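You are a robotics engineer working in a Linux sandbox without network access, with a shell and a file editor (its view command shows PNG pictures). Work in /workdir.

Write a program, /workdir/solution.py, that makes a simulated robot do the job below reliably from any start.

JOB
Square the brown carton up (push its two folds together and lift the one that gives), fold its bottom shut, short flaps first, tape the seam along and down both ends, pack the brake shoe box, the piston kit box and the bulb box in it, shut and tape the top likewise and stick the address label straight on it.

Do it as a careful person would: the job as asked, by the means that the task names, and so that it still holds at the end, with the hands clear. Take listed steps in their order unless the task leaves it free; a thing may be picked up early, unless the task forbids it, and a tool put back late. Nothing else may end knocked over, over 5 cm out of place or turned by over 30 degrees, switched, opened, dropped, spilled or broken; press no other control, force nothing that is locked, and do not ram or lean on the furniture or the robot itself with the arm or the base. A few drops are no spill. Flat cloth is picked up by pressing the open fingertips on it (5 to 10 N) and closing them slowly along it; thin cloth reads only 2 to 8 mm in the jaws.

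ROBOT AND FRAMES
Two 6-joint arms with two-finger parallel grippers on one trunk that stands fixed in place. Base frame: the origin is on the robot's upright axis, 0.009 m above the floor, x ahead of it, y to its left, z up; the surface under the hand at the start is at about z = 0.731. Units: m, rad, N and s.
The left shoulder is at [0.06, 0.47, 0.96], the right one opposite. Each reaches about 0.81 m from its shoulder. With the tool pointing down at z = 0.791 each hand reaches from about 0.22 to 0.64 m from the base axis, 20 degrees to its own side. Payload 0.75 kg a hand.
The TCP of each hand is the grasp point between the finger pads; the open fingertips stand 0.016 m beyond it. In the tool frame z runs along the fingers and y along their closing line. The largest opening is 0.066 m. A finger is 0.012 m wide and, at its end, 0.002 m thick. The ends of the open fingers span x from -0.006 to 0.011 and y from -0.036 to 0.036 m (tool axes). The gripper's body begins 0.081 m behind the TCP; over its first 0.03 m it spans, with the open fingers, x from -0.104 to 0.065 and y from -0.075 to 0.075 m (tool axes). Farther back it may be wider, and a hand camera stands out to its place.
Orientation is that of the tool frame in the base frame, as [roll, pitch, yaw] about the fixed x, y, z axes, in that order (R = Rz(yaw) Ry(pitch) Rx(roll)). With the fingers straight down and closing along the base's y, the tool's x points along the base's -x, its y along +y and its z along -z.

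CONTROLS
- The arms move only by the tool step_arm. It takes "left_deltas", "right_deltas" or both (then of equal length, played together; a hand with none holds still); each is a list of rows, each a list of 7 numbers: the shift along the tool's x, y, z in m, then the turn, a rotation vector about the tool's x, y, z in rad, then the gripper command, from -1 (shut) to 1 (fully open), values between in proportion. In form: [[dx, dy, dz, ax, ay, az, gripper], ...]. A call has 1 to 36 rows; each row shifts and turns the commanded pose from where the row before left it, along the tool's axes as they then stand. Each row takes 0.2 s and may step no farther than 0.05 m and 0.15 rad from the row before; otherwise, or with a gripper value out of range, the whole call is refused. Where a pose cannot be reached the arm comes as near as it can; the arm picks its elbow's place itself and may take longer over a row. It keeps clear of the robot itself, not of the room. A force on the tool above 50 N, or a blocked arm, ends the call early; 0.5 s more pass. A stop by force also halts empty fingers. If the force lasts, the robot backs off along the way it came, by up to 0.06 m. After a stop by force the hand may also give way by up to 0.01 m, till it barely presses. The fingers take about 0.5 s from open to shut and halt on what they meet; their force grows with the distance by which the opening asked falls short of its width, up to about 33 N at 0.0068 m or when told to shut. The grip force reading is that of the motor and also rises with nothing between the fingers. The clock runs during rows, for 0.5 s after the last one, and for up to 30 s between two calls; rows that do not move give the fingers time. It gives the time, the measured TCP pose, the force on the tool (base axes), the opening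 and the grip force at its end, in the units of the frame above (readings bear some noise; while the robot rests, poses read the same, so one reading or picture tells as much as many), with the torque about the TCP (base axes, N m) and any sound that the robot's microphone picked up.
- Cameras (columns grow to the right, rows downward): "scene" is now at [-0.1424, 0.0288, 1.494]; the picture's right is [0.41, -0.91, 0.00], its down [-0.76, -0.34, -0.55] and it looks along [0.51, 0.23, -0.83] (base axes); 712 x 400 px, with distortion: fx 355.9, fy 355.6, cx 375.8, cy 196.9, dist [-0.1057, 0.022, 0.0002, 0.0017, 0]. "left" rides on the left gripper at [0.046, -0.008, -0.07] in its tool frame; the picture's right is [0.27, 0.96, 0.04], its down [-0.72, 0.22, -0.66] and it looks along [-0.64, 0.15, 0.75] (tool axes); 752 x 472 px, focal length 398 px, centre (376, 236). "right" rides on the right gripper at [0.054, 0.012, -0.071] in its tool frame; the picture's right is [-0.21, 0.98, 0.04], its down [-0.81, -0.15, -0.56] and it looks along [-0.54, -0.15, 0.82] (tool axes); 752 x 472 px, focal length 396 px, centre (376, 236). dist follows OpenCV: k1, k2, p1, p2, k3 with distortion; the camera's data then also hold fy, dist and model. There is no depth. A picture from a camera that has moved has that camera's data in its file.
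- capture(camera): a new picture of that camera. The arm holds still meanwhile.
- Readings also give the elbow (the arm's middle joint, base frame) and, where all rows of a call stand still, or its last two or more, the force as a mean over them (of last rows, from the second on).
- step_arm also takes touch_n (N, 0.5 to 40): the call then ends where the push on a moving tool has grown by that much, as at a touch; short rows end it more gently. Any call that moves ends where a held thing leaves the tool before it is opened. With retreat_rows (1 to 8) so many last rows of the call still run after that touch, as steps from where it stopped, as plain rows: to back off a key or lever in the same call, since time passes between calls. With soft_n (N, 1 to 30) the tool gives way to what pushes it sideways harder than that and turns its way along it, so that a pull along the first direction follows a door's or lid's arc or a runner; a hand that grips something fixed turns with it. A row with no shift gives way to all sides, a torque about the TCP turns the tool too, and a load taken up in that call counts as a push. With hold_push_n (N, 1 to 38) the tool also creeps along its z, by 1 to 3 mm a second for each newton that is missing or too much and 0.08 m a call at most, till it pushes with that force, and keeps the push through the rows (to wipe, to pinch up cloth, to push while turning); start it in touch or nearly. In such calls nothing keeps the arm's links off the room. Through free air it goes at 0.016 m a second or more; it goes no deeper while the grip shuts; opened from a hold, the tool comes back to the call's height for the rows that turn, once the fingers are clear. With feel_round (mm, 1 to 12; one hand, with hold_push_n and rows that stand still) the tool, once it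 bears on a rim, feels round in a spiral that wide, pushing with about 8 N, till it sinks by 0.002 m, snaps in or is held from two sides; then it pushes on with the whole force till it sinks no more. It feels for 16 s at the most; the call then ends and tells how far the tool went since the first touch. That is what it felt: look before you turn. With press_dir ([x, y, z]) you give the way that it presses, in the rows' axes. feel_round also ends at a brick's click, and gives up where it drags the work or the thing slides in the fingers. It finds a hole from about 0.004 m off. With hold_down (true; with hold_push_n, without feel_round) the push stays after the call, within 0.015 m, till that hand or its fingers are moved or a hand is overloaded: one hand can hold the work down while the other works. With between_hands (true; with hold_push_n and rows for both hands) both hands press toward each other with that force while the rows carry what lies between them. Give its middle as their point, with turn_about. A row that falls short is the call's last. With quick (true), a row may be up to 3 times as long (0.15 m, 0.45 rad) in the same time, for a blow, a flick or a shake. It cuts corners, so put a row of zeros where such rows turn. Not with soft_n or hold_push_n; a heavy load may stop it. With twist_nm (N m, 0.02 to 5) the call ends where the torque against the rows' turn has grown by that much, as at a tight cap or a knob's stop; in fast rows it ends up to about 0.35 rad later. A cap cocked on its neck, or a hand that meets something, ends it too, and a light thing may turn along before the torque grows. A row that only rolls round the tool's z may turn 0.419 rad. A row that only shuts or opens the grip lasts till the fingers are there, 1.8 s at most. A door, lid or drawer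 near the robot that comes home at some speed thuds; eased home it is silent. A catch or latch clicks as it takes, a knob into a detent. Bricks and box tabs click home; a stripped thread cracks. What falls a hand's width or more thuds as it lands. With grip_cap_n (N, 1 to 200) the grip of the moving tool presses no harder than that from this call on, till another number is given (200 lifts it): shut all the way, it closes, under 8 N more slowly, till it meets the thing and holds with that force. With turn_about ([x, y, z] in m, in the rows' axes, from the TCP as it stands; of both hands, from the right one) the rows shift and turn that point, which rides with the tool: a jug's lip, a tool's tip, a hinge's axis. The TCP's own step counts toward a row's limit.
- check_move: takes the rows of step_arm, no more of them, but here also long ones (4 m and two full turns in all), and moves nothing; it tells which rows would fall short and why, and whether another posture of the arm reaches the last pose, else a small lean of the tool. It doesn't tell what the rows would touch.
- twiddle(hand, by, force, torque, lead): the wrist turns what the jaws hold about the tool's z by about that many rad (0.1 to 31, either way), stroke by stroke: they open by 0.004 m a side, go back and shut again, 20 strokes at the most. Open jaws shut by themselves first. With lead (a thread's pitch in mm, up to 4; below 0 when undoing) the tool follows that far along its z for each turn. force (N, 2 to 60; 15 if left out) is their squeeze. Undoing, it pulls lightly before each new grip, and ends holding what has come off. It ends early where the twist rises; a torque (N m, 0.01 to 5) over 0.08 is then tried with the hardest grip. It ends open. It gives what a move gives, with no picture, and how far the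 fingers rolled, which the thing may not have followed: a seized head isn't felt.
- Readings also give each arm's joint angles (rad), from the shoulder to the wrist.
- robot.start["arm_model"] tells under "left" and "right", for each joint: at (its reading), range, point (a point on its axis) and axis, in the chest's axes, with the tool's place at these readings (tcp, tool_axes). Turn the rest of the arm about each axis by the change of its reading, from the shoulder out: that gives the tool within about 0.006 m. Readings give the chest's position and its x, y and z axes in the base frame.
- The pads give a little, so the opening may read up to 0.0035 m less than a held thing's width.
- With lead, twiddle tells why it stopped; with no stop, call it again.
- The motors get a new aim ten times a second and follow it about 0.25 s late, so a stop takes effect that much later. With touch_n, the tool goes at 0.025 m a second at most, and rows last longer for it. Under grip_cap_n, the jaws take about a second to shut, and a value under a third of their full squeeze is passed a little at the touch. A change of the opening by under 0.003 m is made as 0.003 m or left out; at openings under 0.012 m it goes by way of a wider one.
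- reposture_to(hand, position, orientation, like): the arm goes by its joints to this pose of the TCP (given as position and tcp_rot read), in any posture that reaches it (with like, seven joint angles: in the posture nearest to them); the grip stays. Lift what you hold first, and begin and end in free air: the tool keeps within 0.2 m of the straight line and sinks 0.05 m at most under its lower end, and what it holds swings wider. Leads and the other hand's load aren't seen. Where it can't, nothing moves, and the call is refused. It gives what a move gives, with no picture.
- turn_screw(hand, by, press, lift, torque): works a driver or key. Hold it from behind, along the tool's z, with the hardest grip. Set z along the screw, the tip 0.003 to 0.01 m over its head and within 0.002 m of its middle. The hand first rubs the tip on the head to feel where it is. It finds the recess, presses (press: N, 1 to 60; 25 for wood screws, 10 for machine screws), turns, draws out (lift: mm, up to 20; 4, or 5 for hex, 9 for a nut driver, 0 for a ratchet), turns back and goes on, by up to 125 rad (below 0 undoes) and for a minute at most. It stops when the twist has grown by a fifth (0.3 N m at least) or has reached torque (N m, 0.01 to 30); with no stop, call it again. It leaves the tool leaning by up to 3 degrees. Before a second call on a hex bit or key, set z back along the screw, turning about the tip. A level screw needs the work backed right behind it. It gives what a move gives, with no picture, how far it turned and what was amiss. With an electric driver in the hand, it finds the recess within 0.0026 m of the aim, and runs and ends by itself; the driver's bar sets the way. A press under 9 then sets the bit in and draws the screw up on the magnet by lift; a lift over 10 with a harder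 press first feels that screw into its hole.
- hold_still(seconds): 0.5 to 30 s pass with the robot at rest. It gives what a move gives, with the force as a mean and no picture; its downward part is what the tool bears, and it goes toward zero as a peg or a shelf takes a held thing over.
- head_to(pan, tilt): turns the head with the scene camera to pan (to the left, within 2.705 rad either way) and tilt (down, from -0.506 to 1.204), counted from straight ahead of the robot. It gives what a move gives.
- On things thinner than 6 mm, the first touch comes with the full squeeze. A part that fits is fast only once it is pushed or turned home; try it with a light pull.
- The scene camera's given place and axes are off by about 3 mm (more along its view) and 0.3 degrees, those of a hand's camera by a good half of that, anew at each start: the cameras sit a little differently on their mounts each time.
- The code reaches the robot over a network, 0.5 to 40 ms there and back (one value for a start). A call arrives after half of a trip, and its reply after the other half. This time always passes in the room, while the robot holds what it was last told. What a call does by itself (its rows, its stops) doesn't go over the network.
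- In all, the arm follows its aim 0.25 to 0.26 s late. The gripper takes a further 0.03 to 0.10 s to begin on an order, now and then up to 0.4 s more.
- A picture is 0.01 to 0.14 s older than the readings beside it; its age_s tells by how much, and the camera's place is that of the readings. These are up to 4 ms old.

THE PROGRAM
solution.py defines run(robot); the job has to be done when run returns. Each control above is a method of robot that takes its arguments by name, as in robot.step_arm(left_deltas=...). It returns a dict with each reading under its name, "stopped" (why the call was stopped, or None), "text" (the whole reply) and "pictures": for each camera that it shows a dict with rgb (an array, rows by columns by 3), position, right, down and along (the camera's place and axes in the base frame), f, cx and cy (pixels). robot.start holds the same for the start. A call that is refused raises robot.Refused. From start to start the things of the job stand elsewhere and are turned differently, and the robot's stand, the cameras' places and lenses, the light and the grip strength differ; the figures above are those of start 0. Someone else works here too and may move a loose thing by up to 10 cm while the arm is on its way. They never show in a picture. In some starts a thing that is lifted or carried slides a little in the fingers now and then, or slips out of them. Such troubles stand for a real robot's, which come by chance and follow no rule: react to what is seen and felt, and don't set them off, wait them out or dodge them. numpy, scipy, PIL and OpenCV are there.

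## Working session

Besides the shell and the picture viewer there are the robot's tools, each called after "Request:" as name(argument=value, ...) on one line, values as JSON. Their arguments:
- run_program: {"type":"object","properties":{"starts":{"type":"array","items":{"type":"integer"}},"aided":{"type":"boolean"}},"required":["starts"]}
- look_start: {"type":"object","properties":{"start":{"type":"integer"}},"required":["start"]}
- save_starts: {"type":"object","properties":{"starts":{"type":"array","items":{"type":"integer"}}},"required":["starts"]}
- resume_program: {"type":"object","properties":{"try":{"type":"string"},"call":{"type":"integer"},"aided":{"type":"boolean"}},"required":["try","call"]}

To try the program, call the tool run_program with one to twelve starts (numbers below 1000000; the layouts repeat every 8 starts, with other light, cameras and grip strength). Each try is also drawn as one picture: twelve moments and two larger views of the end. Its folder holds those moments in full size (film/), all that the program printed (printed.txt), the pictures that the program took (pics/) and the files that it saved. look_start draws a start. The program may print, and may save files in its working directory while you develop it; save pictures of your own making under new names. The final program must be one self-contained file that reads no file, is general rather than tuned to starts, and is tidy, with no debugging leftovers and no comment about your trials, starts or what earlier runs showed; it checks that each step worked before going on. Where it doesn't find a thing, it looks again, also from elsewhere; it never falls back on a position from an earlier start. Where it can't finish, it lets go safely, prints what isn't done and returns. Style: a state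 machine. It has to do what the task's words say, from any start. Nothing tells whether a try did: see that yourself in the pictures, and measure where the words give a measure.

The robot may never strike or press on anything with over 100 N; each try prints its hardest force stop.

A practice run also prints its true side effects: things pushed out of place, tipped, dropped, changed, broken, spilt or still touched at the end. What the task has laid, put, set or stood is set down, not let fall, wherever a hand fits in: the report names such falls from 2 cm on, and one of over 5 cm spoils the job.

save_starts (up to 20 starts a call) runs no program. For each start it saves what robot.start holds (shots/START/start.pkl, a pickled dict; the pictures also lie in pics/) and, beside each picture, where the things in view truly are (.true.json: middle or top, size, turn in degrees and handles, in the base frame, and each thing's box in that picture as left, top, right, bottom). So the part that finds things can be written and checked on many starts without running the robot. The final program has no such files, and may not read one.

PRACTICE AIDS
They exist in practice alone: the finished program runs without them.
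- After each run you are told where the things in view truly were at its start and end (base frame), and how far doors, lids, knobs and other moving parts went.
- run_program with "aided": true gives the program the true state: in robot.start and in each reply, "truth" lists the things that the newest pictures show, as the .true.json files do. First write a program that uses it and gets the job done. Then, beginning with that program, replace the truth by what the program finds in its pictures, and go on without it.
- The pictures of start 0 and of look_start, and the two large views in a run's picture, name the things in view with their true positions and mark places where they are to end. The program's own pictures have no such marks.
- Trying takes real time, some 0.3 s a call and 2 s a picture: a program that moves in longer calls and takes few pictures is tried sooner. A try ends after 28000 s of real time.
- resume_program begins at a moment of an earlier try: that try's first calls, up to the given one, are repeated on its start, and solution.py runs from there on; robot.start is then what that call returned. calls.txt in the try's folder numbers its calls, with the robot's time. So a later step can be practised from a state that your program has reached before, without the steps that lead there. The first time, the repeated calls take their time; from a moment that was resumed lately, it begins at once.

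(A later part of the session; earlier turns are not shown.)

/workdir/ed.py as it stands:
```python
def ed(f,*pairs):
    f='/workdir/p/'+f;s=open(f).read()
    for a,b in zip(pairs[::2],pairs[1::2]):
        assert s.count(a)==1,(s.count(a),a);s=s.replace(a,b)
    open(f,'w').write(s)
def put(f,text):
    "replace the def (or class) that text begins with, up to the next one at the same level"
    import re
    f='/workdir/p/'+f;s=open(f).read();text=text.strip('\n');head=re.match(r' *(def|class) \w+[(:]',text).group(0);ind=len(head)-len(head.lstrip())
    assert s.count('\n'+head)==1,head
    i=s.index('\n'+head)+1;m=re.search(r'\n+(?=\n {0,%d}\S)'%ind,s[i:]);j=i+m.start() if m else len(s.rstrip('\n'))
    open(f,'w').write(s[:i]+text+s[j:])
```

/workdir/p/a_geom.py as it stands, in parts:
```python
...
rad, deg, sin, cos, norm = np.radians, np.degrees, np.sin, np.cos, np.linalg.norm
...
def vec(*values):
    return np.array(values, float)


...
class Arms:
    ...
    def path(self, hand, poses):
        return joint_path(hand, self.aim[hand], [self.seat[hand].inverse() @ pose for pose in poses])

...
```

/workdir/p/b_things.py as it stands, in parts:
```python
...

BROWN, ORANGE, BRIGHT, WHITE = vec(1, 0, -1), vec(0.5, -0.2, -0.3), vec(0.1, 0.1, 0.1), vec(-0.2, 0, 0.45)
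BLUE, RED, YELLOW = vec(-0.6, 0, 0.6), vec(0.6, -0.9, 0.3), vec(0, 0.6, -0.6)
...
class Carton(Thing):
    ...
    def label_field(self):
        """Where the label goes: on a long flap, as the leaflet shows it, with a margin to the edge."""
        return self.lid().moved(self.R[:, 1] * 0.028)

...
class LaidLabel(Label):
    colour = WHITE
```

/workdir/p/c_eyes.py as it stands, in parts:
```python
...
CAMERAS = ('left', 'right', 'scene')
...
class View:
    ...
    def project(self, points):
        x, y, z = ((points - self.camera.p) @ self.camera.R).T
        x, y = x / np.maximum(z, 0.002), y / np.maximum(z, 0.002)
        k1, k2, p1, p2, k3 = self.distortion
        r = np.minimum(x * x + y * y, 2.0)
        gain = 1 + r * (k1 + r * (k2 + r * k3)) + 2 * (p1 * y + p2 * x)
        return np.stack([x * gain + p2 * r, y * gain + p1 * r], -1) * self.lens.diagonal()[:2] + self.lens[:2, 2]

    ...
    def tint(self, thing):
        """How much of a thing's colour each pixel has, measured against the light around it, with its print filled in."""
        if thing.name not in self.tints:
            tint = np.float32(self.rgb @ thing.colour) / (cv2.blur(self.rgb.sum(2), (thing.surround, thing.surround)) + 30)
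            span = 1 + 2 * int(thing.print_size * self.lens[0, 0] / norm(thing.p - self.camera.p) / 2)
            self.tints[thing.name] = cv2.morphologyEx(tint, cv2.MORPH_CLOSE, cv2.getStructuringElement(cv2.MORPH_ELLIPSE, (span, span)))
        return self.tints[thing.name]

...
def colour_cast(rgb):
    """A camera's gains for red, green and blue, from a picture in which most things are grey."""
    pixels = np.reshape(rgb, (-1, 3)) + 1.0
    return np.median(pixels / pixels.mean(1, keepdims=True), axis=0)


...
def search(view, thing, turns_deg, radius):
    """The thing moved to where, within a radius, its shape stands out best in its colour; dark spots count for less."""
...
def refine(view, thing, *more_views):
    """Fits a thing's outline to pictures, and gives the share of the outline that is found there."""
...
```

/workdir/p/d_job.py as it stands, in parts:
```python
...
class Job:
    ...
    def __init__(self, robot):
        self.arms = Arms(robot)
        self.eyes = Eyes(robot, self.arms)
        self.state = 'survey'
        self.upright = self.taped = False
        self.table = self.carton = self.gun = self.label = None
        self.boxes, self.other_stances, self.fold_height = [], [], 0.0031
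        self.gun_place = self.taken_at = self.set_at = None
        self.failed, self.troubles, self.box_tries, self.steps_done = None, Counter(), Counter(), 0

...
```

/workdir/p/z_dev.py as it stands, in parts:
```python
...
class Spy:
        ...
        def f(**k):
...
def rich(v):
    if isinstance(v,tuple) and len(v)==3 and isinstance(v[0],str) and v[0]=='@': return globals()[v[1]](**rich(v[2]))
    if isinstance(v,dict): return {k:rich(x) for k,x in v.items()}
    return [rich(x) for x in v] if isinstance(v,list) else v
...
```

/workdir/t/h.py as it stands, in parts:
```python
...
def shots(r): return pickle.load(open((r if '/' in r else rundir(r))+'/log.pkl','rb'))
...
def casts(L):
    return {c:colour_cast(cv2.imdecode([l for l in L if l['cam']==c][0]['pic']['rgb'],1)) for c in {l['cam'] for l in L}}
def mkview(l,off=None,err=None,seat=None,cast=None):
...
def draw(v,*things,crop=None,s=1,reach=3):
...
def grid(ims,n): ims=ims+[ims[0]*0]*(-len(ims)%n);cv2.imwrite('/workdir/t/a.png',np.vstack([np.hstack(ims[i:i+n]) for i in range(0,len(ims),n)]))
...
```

View /workdir/t/a.png

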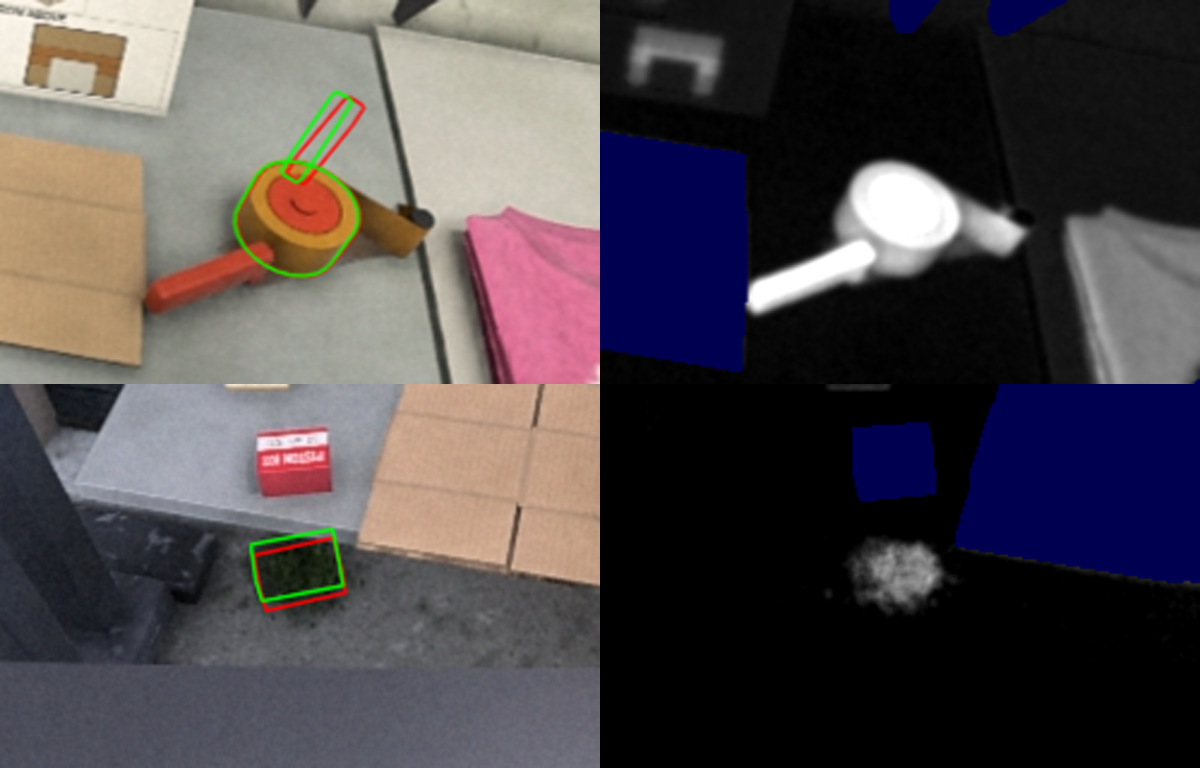

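```bash
cd /workdir && grep -n "def label_lies" -A9 p/d_job.py; grep -h " laid " runs/16[67]_*/log.txt runs/171_start1[13][13]/log.txt | awk '{printf "%.2f ",$4}'; cat > /tmp/a.py <<'E'
import sys; sys.path.insert(0,'/workdir/t'); from h import *
L=shots('171_start130');l=L[132];ims=[]
for ca in (None,casts(L)):
    v=mkview(l,cast=ca);fl=rich(l['job'])['carton'].label_field();f,s=refine(v,LaidLabel(fl.p,fl.R));c=v.project(f.p)
    ti=np.uint8(np.clip(v.tint(f),0,0.2)/0.2*255)[...,None].repeat(3,2)
    ims+=[cut(v.raw[...,::-1].copy(),c,130,110,3),draw(v,f,crop=(130,110),s=3),cut(ti,c,130,110,3)]
    print(s,v.raw[int(c[1])+14,int(c[0])])
grid(ims,3)
E
python3 /tmp/a.py
```

```text
241:    def label_lies(self, within, within_deg):
242-        field, view = self.look().label_field(), self.eyes.view()
243-        label, share = refine(view, search(view, LaidLabel(field.p, field.R), range(-9, 10, 3), 0.04))
244-        log('  laid', I_(1000 * (label.p - field.p)), deg(heading(field.R.T @ label.R[:, 0])), share)  #D
245-        return share > label.likeness and label.near(field, within, within_deg)
246-
247-    def blocks(self, but=None):
248-        return [block for thing in (self.gun, self.label, *self.boxes) if thing is not but for block in thing.blocks()]
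249-
250-    def slide_room(self, box, goal):
1.00 1.00 1.00 1.00 1.00 1.00 1.00 1.00 1.00 1.00 1.00 1.00 1.00 1.00 1.00 1.00 1.00 1.00 1.00 1.00 1.00 1.00 0.8048780487804879 [240 255 235]
0.5365853658536586 [255 242 196]
```

View /workdir/t/a.png

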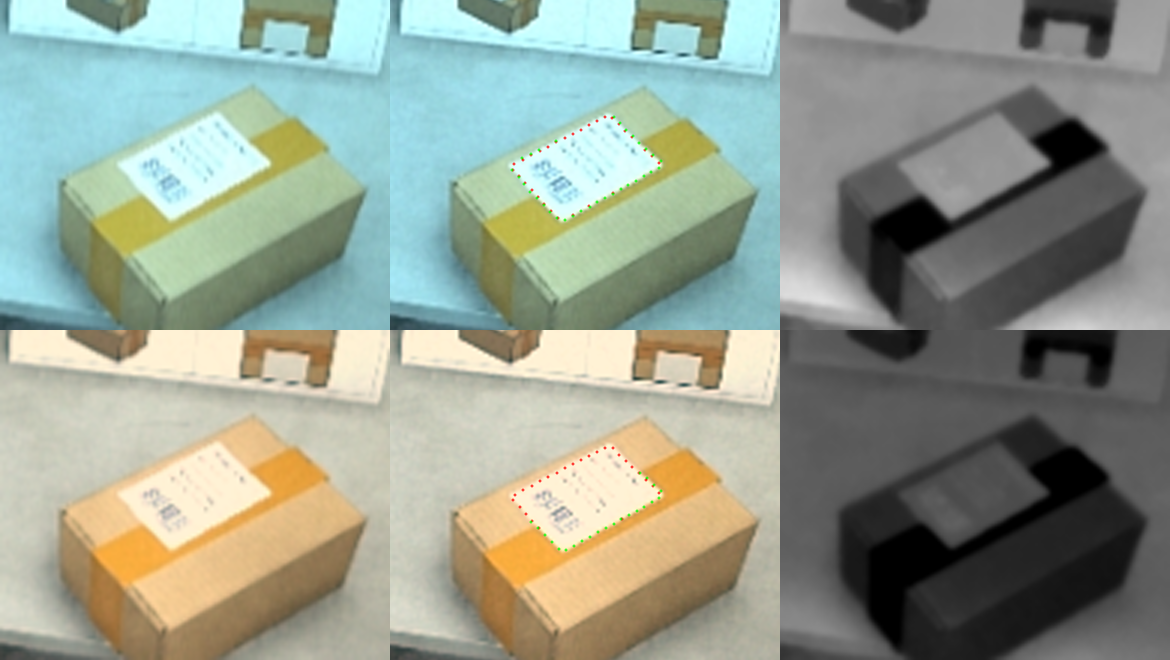

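```bash
cd /workdir && cat > /tmp/a.py <<'E'
import sys; sys.path.insert(0,'/workdir/t'); from h import *
cols=[vec(-0.2,0,0.45),vec(-0.1,0,0.5),vec(-0.1,0,0.6),vec(0,0,0.45)]
R=[]
for d in sorted(glob.glob('runs/16[67]_*')+glob.glob('runs/171_start1*')):
    L=shots(d);ca=casts(L)
    yes=[l for l in L if l['tag']=='check_label' and l['cam']=='scene'] or [L[132]]
    i=[i for i,l in enumerate(L) if l['tag']=='look label'][1]
    row=[]
    for l in (yes[0],[l for l in L[:i+1] if l['cam']=='scene'][-1]):
        for c in cols:
            LaidLabel.colour=c;v=mkview(l,cast=ca);fl=rich(l['job'])['carton'].label_field()
            f,s=refine(v,search(v,LaidLabel(fl.p,fl.R),range(-9,10,3),0.04));row.append(s)
    R.append(row)
    if '130' in d: print(np.round(row,2))
R=np.array(R);print(len(R),R.min(0).round(2),np.median(R,0).round(2),R.max(0).round(2))
E
python3 /tmp/a.py; grep -h " hangs " runs/16[67]_*/log.txt runs/171_*/log.txt | awk '{printf "%.2f ",$2/$3}'
```

```text
[0.54 0.88 1.   1.   0.32 0.32 0.32 0.3 ]
23 [0.54 0.88 1.   1.   0.31 0.31 0.31 0.3 ] [1.   1.   1.   1.   0.32 0.32 0.32 0.32] [1.   1.   1.   1.   0.4  0.43 0.46 0.46]
1.58 1.63 1.56 1.58 1.81 1.61 1.50 1.57 1.62 1.51 1.72 1.78 1.64 1.62 1.57 1.59 1.50 1.51 1.72 1.78 1.66 1.31 1.25 1.26 1.25 1.25 1.66 
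```

```bash
cd /workdir && cat > /tmp/e.py <<'E'
from ed import *
ed('b_things.py',"vec(-0.2, 0, 0.45)","vec(-0.1, 0, 0.6)","    colour = WHITE\n","    colour, likeness = WHITE, 0.65\n")
E
python3 - < /tmp/e.py; ./mk2 -t 4 -stop stand; sed -i 's/self.fold_height = \[\], \[\], 0.0031/self.fold_height = [], [], 0.0006/' solution.py; grep -c "0.0006" solution.py
```

```text
built 2046 lines
1
```

Request:
run_program(starts=[56,90,79], aided=true)

```text
start 56: the program ran to its end; ended at 134 s after 79 calls; force stops 0; side effects: none; picture: runs/172_start56/film.png
truly, at the start (base frame, m): brown carton middle [0.451, -0.078, 0.733], turned -102.0 degrees; brake shoe box middle [0.369, 0.165, 0.751], turned -101.0 degrees; brown carton inside top [0.407, -0.068, 0.81], turned -102.0 degrees; piston kit box middle [0.481, 0.194, 0.752], turned -119.0 degrees; bulb box middle [0.538, 0.12, 0.749], turned -104.0 degrees; address label middle [0.648, 0.125, 0.806], turned -102.0 degrees; brown carton back bottom flap middle [0.333, -0.205, 0.742], turned to 0.0 degrees (shut 90.0, open 0.0); brown carton front bottom flap middle [0.364, -0.059, 0.733], turned to 0.0 degrees (shut 90.0, open 0.0); brown carton left bottom flap middle [0.375, -0.025, 0.74], turned to 0.0 degrees (shut 90.0, open 0.0); brown carton back wall middle [0.42, -0.224, 0.742], turned to 178.0 degrees (shut 90.0, open 0.0); brown carton left wall middle [0.459, -0.043, 0.74], turned to 2.0 degrees (shut 90.0, open 0.0); brown carton back top flap middle [0.506, -0.243, 0.742], turned to 0.0 degrees (shut 90.0, open 0.0); brown carton front top flap middle [0.538, -0.096, 0.733], turned to 0.0 degrees (shut 90.0, open 0.0); brown carton left top flap middle [0.542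, -0.061, 0.74], turned to 0.0 degrees (shut 90.0, open 0.0); red tape gun middle [0.403, -0.457, 0.76], turned -69.0 degrees; carton leaflet middle [0.722, -0.213, 0.864], turned -102.0 degrees
truly, at the end (base frame, m): brown carton middle [0.435, -0.143, 0.733], turned -101.0 degrees; brake shoe box middle [0.369, 0.165, 0.751], turned -101.0 degrees; brown carton inside top [0.391, -0.134, 0.81], turned -101.0 degrees; piston kit box middle [0.481, 0.194, 0.752], turned -119.0 degrees; bulb box middle [0.538, 0.12, 0.749], turned -104.0 degrees; address label middle [0.648, 0.125, 0.806], turned -102.0 degrees; brown carton back bottom flap middle [0.343, -0.153, 0.884], turned to 0.0 degrees (shut 90.0, open 0.0); brown carton back wall middle [0.43, -0.17, 0.884], turned to 100.7 degrees (shut 90.0, open 0.0); brown carton right bottom flap middle [0.328, -0.25, 0.808], turned to 0.0 degrees (shut 90.0, open 0.0); brown carton right wall middle [0.411, -0.266, 0.808], turned to 79.3 degrees (shut 90.0, open 0.0); brown carton back top flap middle [0.517, -0.186, 0.884], turned to 0.0 degrees (shut 90.0, open 0.0); brown carton right top flap middle [0.495, -0.282, 0.808], turned to 0.1 degrees (shut 90.0, open 0.0); red tape gun middle [0.403, -0.457, 0.76], turned -69.0 degrees; brown carton front bottom flap middle [0.348, -0.126, 0.733], turned to 0.1 degrees (shut 90.0, open 0.0); brown carton left bottom flap middle [0.37, -0.03, 0.809], turned to -0.0 degrees (shut 90.0, open 0.0)
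truly, parts that move: brown carton back bottom flap turns from 90 (shut) to 0 (open) degrees: 0 at the start, 0 to 0 on the way, 0 at the end; brown carton front bottom flap turns from 90 (shut) to 0 (open) degrees: 0 at the start, 0 to 0.1 on the way, 0.1 at the end; brown carton left bottom flap turns from 90 (shut) to 0 (open) degrees: 0 at the start, 0 to 0 on the way, -0 at the end; brown carton back wall turns from 90 (shut) to 0 (open) degrees: 178 at the start, 45 to 178 on the way, 100.7 at the end; brown carton left wall turns from 90 (shut) to 0 (open) degrees: 2 at the start, 2 to 135 on the way, 79.3 at the end; brown carton back top flap turns from 90 (shut) to 0 (open) degrees: 0 at the start, 0 to 0 on the way, 0 at the end; brown carton front top flap turns from 90 (shut) to 0 (open) degrees: 0 at the start, 0 to 0.8 on the way, 0.8 at the end; brown carton left top flap turns from 90 (shut) to 0 (open) degrees: 0 at the start, 0 to 0 on the way, -0 at the end

start 90: the program ran to its end; ended at 182 s after 107 calls; force stops 0; side effects: none; picture: runs/172_start90/film.png
truly, at the start (base frame, m): brown carton middle [0.442, -0.044, 0.735], turned -92.0 degrees; brake shoe box middle [0.481, 0.22, 0.755], turned -77.0 degrees; brown carton inside top [0.398, -0.042, 0.812], turned -92.0 degrees; piston kit box middle [0.571, 0.183, 0.756], turned -102.0 degrees; bulb box middle [0.65, 0.227, 0.753], turned -93.0 degrees; address label middle [0.742, 0.218, 0.809], turned -97.0 degrees; brown carton left bottom flap middle [0.359, -0.005, 0.742], turned to 0.0 degrees (shut 90.0, open 0.0); brown carton front bottom flap middle [0.353, -0.04, 0.735], turned to 0.0 degrees (shut 90.0, open 0.0); brown carton left wall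 middle [0.444, -0.009, 0.742], turned to 2.0 degrees (shut 90.0, open 0.0); brown carton back bottom flap middle [0.347, -0.19, 0.744], turned to 0.0 degrees (shut 90.0, open 0.0); brown carton back wall middle [0.436, -0.194, 0.744], turned to 178.0 degrees (shut 90.0, open 0.0); brown carton left top flap middle [0.528, -0.013, 0.742], turned to 0.0 degrees (shut 90.0, open 0.0); brown carton front top flap middle [0.531, -0.048, 0.735], turned to 0.0 degrees (shut 90.0, open 0.0); brown carton back top flap middle [0.524, -0.198, 0.744], turned to 0.0 degrees (shut 90.0, open 0.0)
truly, at the end (base frame, m): brown carton middle [0.439, -0.078, 0.735], turned -90.0 degrees; brake shoe box middle [0.481, 0.22, 0.755], turned -77.0 degrees; brown carton inside top [0.394, -0.077, 0.812], turned -90.0 degrees; piston kit box middle [0.571, 0.183, 0.756], turned -102.0 degrees; bulb box middle [0.65, 0.227, 0.753], turned -93.0 degrees; address label middle [0.742, 0.218, 0.809], turned -97.0 degrees; brown carton back bottom flap middle [0.35, -0.105, 0.886], turned to 0.0 degrees (shut 90.0, open 0.0); brown carton right bottom flap middle [0.353, -0.203, 0.81], turned to -0.0 degrees (shut 90.0, open 0.0); brown carton back wall middle [0.439, -0.106, 0.886], turned to 101.0 degrees (shut 90.0, open 0.0); brown carton right wall middle [0.438, -0.204, 0.81], turned to 79.0 degrees (shut 90.0, open 0.0); brown carton back top flap middle [0.527, -0.107, 0.886], turned to 0.0 degrees (shut 90.0, open 0.0); brown carton right top flap middle [0.523, -0.204, 0.81], turned to 0.0 degrees (shut 90.0, open 0.0); red tape gun middle [0.534, -0.427, 0.762], turned -30.0 degrees
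truly, parts that move: brown carton left bottom flap turns from 90 (shut) to 0 (open) degrees: 0 at the start, 0 to 0 on the way, -0 at the end; brown carton front bottom flap turns from 90 (shut) to 0 (open) degrees: 0 at the start, 0 to 0.2 on the way, 0.2 at the end; brown carton left wall turns from 90 (shut) to 0 (open) degrees: 2 at the start, 2 to 135 on the way, 79 at the end; brown carton back bottom flap turns from 90 (shut) to 0 (open) degrees: 0 at the start, 0 to 0 on the way, 0 at the end; brown carton back wall turns from 90 (shut) to 0 (open) degrees: 178 at the start, 45 to 178 on the way, 101 at the end; brown carton left top flap turns from 90 (shut) to 0 (open) degrees: 0 at the start, 0 to 0 on the way, 0 at the end; brown carton front top flap turns from 90 (shut) to 0 (open) degrees: 0 at the start, 0 to 0.3 on the way, 0.3 at the end; brown carton back top flap turns from 90 (shut) to 0 (open) degrees: 0 at the start, 0 to 0 on the way, 0 at the end
square: the carton has come up flat

start 79: the program ran to its end; ended at 131 s after 75 calls; force stops 0; side effects: none; picture: runs/172_start79/film.png
truly, at the start (base frame, m): brown carton middle [0.45, -0.102, 0.735], turned -104.0 degrees; brake shoe box middle [0.383, 0.111, 0.753], turned -89.0 degrees; brown carton inside top [0.406, -0.091, 0.812], turned -104.0 degrees; piston kit box middle [0.535, 0.115, 0.755], turned 61.0 degrees; bulb box middle [0.459, 0.134, 0.751], turned 67.0 degrees; address label middle [0.654, 0.095, 0.808], turned -104.0 degrees; brown carton back bottom flap middle [0.327, -0.225, 0.744], turned to 0.0 degrees (shut 90.0, open 0.0); brown carton back wall middle [0.413, -0.247, 0.744], turned to 178.0 degrees (shut 90.0, open 0.0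); brown carton front bottom flap middle [0.363, -0.08, 0.735], turned to 0.0 degrees (shut 90.0, open 0.0); brown carton left bottom flap middle [0.376, -0.047, 0.742], turned to 0.0 degrees (shut 90.0, open 0.0); brown carton left wall middle [0.458, -0.067, 0.742], turned to 2.0 degrees (shut 90.0, open 0.0); brown carton back top flap middle [0.499, -0.269, 0.744], turned to 0.0 degrees (shut 90.0, open 0.0); brown carton front top flap middle [0.536, -0.123, 0.735], turned to 0.0 degrees (shut 90.0, open 0.0); brown carton left top flap middle [0.54, -0.088, 0.742], turned to 0.0 degrees (shut 90.0, open 0.0); carton leaflet middle [0.716, -0.246, 0.866], turned -104.0 degrees; label feeder middle [0.679, 0.088, 0.771], turned -104.0 degrees
truly, at the end (base frame, m): brown carton middle [0.444, -0.127, 0.735], turned -104.0 degrees; brake shoe box middle [0.383, 0.111, 0.753], turned -89.0 degrees; brown carton inside top [0.4, -0.116, 0.812], turned -104.0 degrees; piston kit box middle [0.535, 0.115, 0.755], turned 61.0 degrees; bulb box middle [0.459, 0.134, 0.751], turned 67.0 degrees; address label middle [0.654, 0.095, 0.808], turned -104.0 degrees; brown carton back bottom flap middle [0.351, -0.132, 0.886], turned to 0.0 degrees (shut 90.0, open 0.0); brown carton back wall middle [0.437, -0.153, 0.886], turned to 100.5 degrees (shut 90.0, open 0.0); brown carton right bottom flap middle [0.331, -0.228, 0.81], turned to -0.0 degrees (shut 90.0, open 0.0); brown carton right wall middle [0.413, -0.249, 0.81], turned to 79.5 degrees (shut 90.0, open 0.0); brown carton back top flap middle [0.523, -0.175, 0.886], turned to 0.1 degrees (shut 90.0, open 0.0); brown carton right top flap middle [0.495, -0.269, 0.81], turned to -0.0 degrees (shut 90.0, open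 0.0); red tape gun middle [0.416, -0.513, 0.762], turned -115.0 degrees
truly, parts that move: brown carton back bottom flap turns from 90 (shut) to 0 (open) degrees: 0 at the start, 0 to 0 on the way, 0 at the end; brown carton back wall turns from 90 (shut) to 0 (open) degrees: 178 at the start, 45 to 178 on the way, 100.5 at the end; brown carton front bottom flap turns from 90 (shut) to 0 (open) degrees: 0 at the start, 0 to 0 on the way, 0 at the end; brown carton left bottom flap turns from 90 (shut) to 0 (open) degrees: 0 at the start, 0 to 0 on the way, -0 at the end; brown carton left wall turns from 90 (shut) to 0 (open) degrees: 2 at the start, 2 to 135 on the way, 79.5 at the end; brown carton back top flap turns from 90 (shut) to 0 (open) degrees: 0 at the start, 0 to 0.1 on the way, 0.1 at the end; brown carton front top flap turns from 90 (shut) to 0 (open) degrees: 0 at the start, 0 to 0.5 on the way, 0.5 at the end; brown carton left top flap turns from 90 (shut) to 0 (open) degrees: 0 at the start, 0 to 0 on the way, -0 at the end
```

```bash
cd /workdir && for d in $(ls -d runs/17[2-9]_start*); do echo $d; grep -A40 "== 1 square" $d/log.txt | grep "given\|TROUBLE\|STOP\|look carto" | grep -v confirm | cut -c1-190; done
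```

```text
runs/172_start56
  [24] look carto(437,-151,737,-102) by(0,0,0) 2,2,1,0,2,1 0.98 | sq2
  given -0.001
  given -0.0022
  [31] look carto(432,-155,808,-101) by(-5,-4,1) 81,4,2,-6,-1,1 0.81 l(329,350,1120) lag(1,0,0) F(8,-3,5) w53 r(331,-349,1121) lag(-1,-1,-1) F(1,0,-5) w20 | sq79 bro(435,-143,733)-101/0
  [32] look carto(432,-155,808,-101) by(0,0,0) 81,4,2,-6,-1,1 0.80 | sq79 bro(435,-143,733)-101/0
runs/172_start79
  [22] look carto(432,-176,737,-104) by(-1,0,0) 2,3,1,-1,1,2 0.96 | sq2
  given -0.0004
  given -0.0009
  [29] look carto(439,-142,809,-104) by(7,34,0) 81,4,4,-5,4,2 0.80 l(331,350,1122) lag(-1,0,-2) F(8,-2,4) w53 r(329,-352,1121) lag(1,2,-1) F(1,-1,-5) w36 | sq80 bro(444,-127,735)-104/0
  [30] look carto(439,-142,809,-104) by(0,1,0) 81,4,3,-11,5,2 0.82 | sq80 bro(444,-127,735)-104/0
runs/172_start90
  [24] look carto(441,-121,738,-93) by(0,0,0) 2,1,-1,0,-1,1 1.00 | sq2 bro(442,-44,735)-92/0
  given -0.0033
  given -0.009
  [26] TROUBLE the carton has come up flat l(451,78,753) lag(-3,2,-11) F(8,-6,3) w53 r(450,-311,752) lag(0,-1,1) F(4,1,2) w20 | sq2 bro(441,-38,735)-92/0
  [27] look carto(440,-115,738,-92) by(-1,6,1) 2,2,-1,1,-2,2 1.00 l(330,348,1120) lag(0,2,0) F(-3,1,-2) w66 r(329,-350,1120) lag(1,0,0) F(7,2,2) w20 | sq2 bro(441,-38,735)-92/0
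  [28] look carto(440,-115,738,-92) by(0,0,0) 2,2,-1,1,-3,2 1.00 | sq2 bro(441,-38,735)-92/0
  given -0.0007
  given -0.0013
  [35] look carto(438,-94,809,-91) by(-2,21,1) 80,3,3,-6,-1,2 0.96 l(329,350,1120) lag(1,0,0) F(1,0,-5) w53 r(330,-350,1121) lag(0,0,-1) F(0,-1,-6) w20 | sq79 bro(439,-78,735)-90/0
  [36] look carto(438,-94,809,-91) by(0,0,0) 80,3,3,-7,-1,2 0.96 | sq79 bro(439,-78,735)-90/0
```

Request:
save_starts(starts=[3020,3021,3022,3023,3024,3025,3026,3027,3028,3029,3030,3031,3032,3033,3034,3035,3036,3037,3038,3039])

```text
shots/3020: start.pkl, pics/000_scene.true.json, pics/000_right.true.json, pics/000_left.true.json
shots/3021: start.pkl, pics/000_scene.true.json, pics/000_right.true.json, pics/000_left.true.json
shots/3022: start.pkl, pics/000_scene.true.json, pics/000_right.true.json, pics/000_left.true.json
shots/3023: start.pkl, pics/000_scene.true.json, pics/000_right.true.json, pics/000_left.true.json
shots/3024: start.pkl, pics/000_scene.true.json, pics/000_right.true.json, pics/000_left.true.json
shots/3025: start.pkl, pics/000_scene.true.json, pics/000_right.true.json, pics/000_left.true.json
shots/3026: start.pkl, pics/000_scene.true.json, pics/000_right.true.json, pics/000_left.true.json
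shots/3027: start.pkl, pics/000_scene.true.json, pics/000_right.true.json, pics/000_left.true.json
shots/3028: start.pkl, pics/000_scene.true.json, pics/000_right.true.json, pics/000_left.true.json
shots/3029: start.pkl, pics/000_scene.true.json, pics/000_right.true.json, pics/000_left.true.json
shots/3030: start.pkl, pics/000_scene.true.json, pics/000_right.true.json, pics/000_left.true.json
shots/3031: start.pkl, pics/000_scene.true.json, pics/000_right.true.json, pics/000_left.true.json
shots/3032: start.pkl, pics/000_scene.true.json, pics/000_right.true.json, pics/000_left.true.json
shots/3033: start.pkl, pics/000_scene.true.json, pics/000_right.true.json, pics/000_left.true.json
shots/3034: start.pkl, pics/000_scene.true.json, pics/000_right.true.json, pics/000_left.true.json
shots/3035: start.pkl, pics/000_scene.true.json, pics/000_right.true.json, pics/000_left.true.json
shots/3036: start.pkl, pics/000_scene.true.json, pics/000_right.true.json, pics/000_left.true.json
shots/3037: start.pkl, pics/000_scene.true.json, pics/000_right.true.json, pics/000_left.true.json
shots/3038: start.pkl, pics/000_scene.true.json, pics/000_right.true.json, pics/000_left.true.json
shots/3039: start.pkl, pics/000_scene.true.json, pics/000_right.true.json, pics/000_left.true.json
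```

Request:
save_starts(starts=[3040,3041,3042,3043,3044,3045,3046,3047,3048,3049,3050,3051,3052,3053,3054,3055,3056,3057,3058,3059])

```text
shots/3040: start.pkl, pics/000_scene.true.json, pics/000_right.true.json, pics/000_left.true.json
shots/3041: start.pkl, pics/000_scene.true.json, pics/000_right.true.json, pics/000_left.true.json
shots/3042: start.pkl, pics/000_scene.true.json, pics/000_right.true.json, pics/000_left.true.json
shots/3043: start.pkl, pics/000_scene.true.json, pics/000_right.true.json, pics/000_left.true.json
shots/3044: start.pkl, pics/000_scene.true.json, pics/000_right.true.json, pics/000_left.true.json
shots/3045: start.pkl, pics/000_scene.true.json, pics/000_right.true.json, pics/000_left.true.json
shots/3046: start.pkl, pics/000_scene.true.json, pics/000_right.true.json, pics/000_left.true.json
shots/3047: start.pkl, pics/000_scene.true.json, pics/000_right.true.json, pics/000_left.true.json
shots/3048: start.pkl, pics/000_scene.true.json, pics/000_right.true.json, pics/000_left.true.json
shots/3049: start.pkl, pics/000_scene.true.json, pics/000_right.true.json, pics/000_left.true.json
shots/3050: start.pkl, pics/000_scene.true.json, pics/000_right.true.json, pics/000_left.true.json
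shots/3051: start.pkl, pics/000_scene.true.json, pics/000_right.true.json, pics/000_left.true.json
shots/3052: start.pkl, pics/000_scene.true.json, pics/000_right.true.json, pics/000_left.true.json
shots/3053: start.pkl, pics/000_scene.true.json, pics/000_right.true.json, pics/000_left.true.json
shots/3054: start.pkl, pics/000_scene.true.json, pics/000_right.true.json, pics/000_left.true.json
shots/3055: start.pkl, pics/000_scene.true.json, pics/000_right.true.json, pics/000_left.true.json
shots/3056: start.pkl, pics/000_scene.true.json, pics/000_right.true.json, pics/000_left.true.json
shots/3057: start.pkl, pics/000_scene.true.json, pics/000_right.true.json, pics/000_left.true.json
shots/3058: start.pkl, pics/000_scene.true.json, pics/000_right.true.json, pics/000_left.true.json
shots/3059: start.pkl, pics/000_scene.true.json, pics/000_right.true.json, pics/000_left.true.json
```

Request:
save_starts(starts=[3060,3061,3062,3063,3064,3065,3066,3067,3068,3069,3070,3071,3072,3073,3074,3075,3076,3077,3078,3079])

```text
shots/3060: start.pkl, pics/000_scene.true.json, pics/000_right.true.json, pics/000_left.true.json
shots/3061: start.pkl, pics/000_scene.true.json, pics/000_right.true.json, pics/000_left.true.json
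shots/3062: start.pkl, pics/000_scene.true.json, pics/000_right.true.json, pics/000_left.true.json
shots/3063: start.pkl, pics/000_scene.true.json, pics/000_right.true.json, pics/000_left.true.json
shots/3064: start.pkl, pics/000_scene.true.json, pics/000_right.true.json, pics/000_left.true.json
shots/3065: start.pkl, pics/000_scene.true.json, pics/000_right.true.json, pics/000_left.true.json
shots/3066: start.pkl, pics/000_scene.true.json, pics/000_right.true.json, pics/000_left.true.json
shots/3067: start.pkl, pics/000_scene.true.json, pics/000_right.true.json, pics/000_left.true.json
shots/3068: start.pkl, pics/000_scene.true.json, pics/000_right.true.json, pics/000_left.true.json
shots/3069: start.pkl, pics/000_scene.true.json, pics/000_right.true.json, pics/000_left.true.json
shots/3070: start.pkl, pics/000_scene.true.json, pics/000_right.true.json, pics/000_left.true.json
shots/3071: start.pkl, pics/000_scene.true.json, pics/000_right.true.json, pics/000_left.true.json
shots/3072: start.pkl, pics/000_scene.true.json, pics/000_right.true.json, pics/000_left.true.json
shots/3073: start.pkl, pics/000_scene.true.json, pics/000_right.true.json, pics/000_left.true.json
shots/3074: start.pkl, pics/000_scene.true.json, pics/000_right.true.json, pics/000_left.true.json
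shots/3075: start.pkl, pics/000_scene.true.json, pics/000_right.true.json, pics/000_left.true.json
shots/3076: start.pkl, pics/000_scene.true.json, pics/000_right.true.json, pics/000_left.true.json
shots/3077: start.pkl, pics/000_scene.true.json, pics/000_right.true.json, pics/000_left.true.json
shots/3078: start.pkl, pics/000_scene.true.json, pics/000_right.true.json, pics/000_left.true.json
shots/3079: start.pkl, pics/000_scene.true.json, pics/000_right.true.json, pics/000_left.true.json
```

```bash
cd /workdir && sed -i 's/self.fold_height = \[\], \[\], 0.0031/self.fold_height = [], [], 0.003/' p/d_job.py && cat > t/ext.py <<'E'
# the most extreme cameras among all starts seen
import sys; sys.path.insert(0,'/workdir/t'); from h import *
D={int(d.split('start')[-1]):d for d in sorted(glob.glob('/workdir/runs/*_start*')) if os.path.exists(d+'/pics/000_scene.png') and os.path.exists(d+'/pics/000_left.png')}
D.update({int(d.split('/')[-1]):d for d in glob.glob('/workdir/shots/*')})
print(len(D))
for cam in CAMERAS:
    R=[]
    for n,d in D.items():
        im=cv2.imread(f'{d}/pics/000_{cam}.png')[...,::-1];g=np.float32(im.mean(2));c=colour_cast(im[::3,::3])
        hf=g-cv2.GaussianBlur(g,(0,0),1);s=cv2.GaussianBlur(g,(0,0),0.7);b=cv2.GaussianBlur(g,(0,0),2.5)
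        gr=lambda a:np.percentile(np.hypot(*np.gradient(a)),99.5)
        R.append((n,g.mean(),norm(c-1),1.48*np.median(np.abs(hf)),gr(s)/gr(b),(im.max(2)>252).mean()))
    R=np.array(R)
    for i,name in enumerate(['bright','cast','grain','sharp','burnt'],1):
        o=np.argsort(R[:,i]);f=lambda J:' '.join('%d:%.2f'%(R[j,0],R[j,i]) for j in J)
        print(cam,name,f(o[:3]) if name in('bright','sharp') else '','| med %.2f |'%np.median(R[:,i]),f(o[-4:]) if name!='sharp' else '')
E
python3 t/ext.py
```

```text
215
left bright 49:79.59 3011:80.58 51:81.02 | med 101.79 | 3007:123.84 88:125.91 3005:125.92 5:139.39
left cast  | med 0.05 | 3062:0.12 8:0.13 3021:0.14 72:0.15
left grain  | med 1.25 | 85:2.19 52:2.24 66:2.25 133:2.29
left sharp 3052:1.85 105:1.87 35:1.89 | med 2.41 | 
left burnt  | med 0.02 | 3027:0.07 3005:0.08 3007:0.08 5:0.18
right bright 3068:86.70 80:88.59 3056:88.70 | med 114.77 | 69:146.91 3030:147.01 3062:157.66 1028:160.15
right cast  | med 0.06 | 3066:0.14 3068:0.16 3022:0.16 113:0.18
right grain  | med 1.10 | 69:2.04 39:2.06 106:2.10 41:2.15
right sharp 3007:1.90 3036:1.90 3054:1.95 | med 2.44 | 
right burnt  | med 0.00 | 78:0.11 124:0.12 3062:0.14 1028:0.21
scene bright 50:79.73 3019:83.94 3068:91.14 | med 111.70 | 89:127.80 75:128.38 3064:131.06 99:134.99
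scene cast  | med 0.05 | 3050:0.14 3044:0.15 3049:0.16 130:0.32
scene grain  | med 1.45 | 51:2.45 3027:2.46 64:2.47 3035:2.53
scene sharp 135:2.13 58:2.17 25:2.20 | med 2.47 | 
scene burnt  | med 0.01 | 99:0.09 1:0.09 37:0.09 3025:0.09
```

```bash
cd /workdir && ./mk2 -q -t 8
```

```text
built 2046 lines
```

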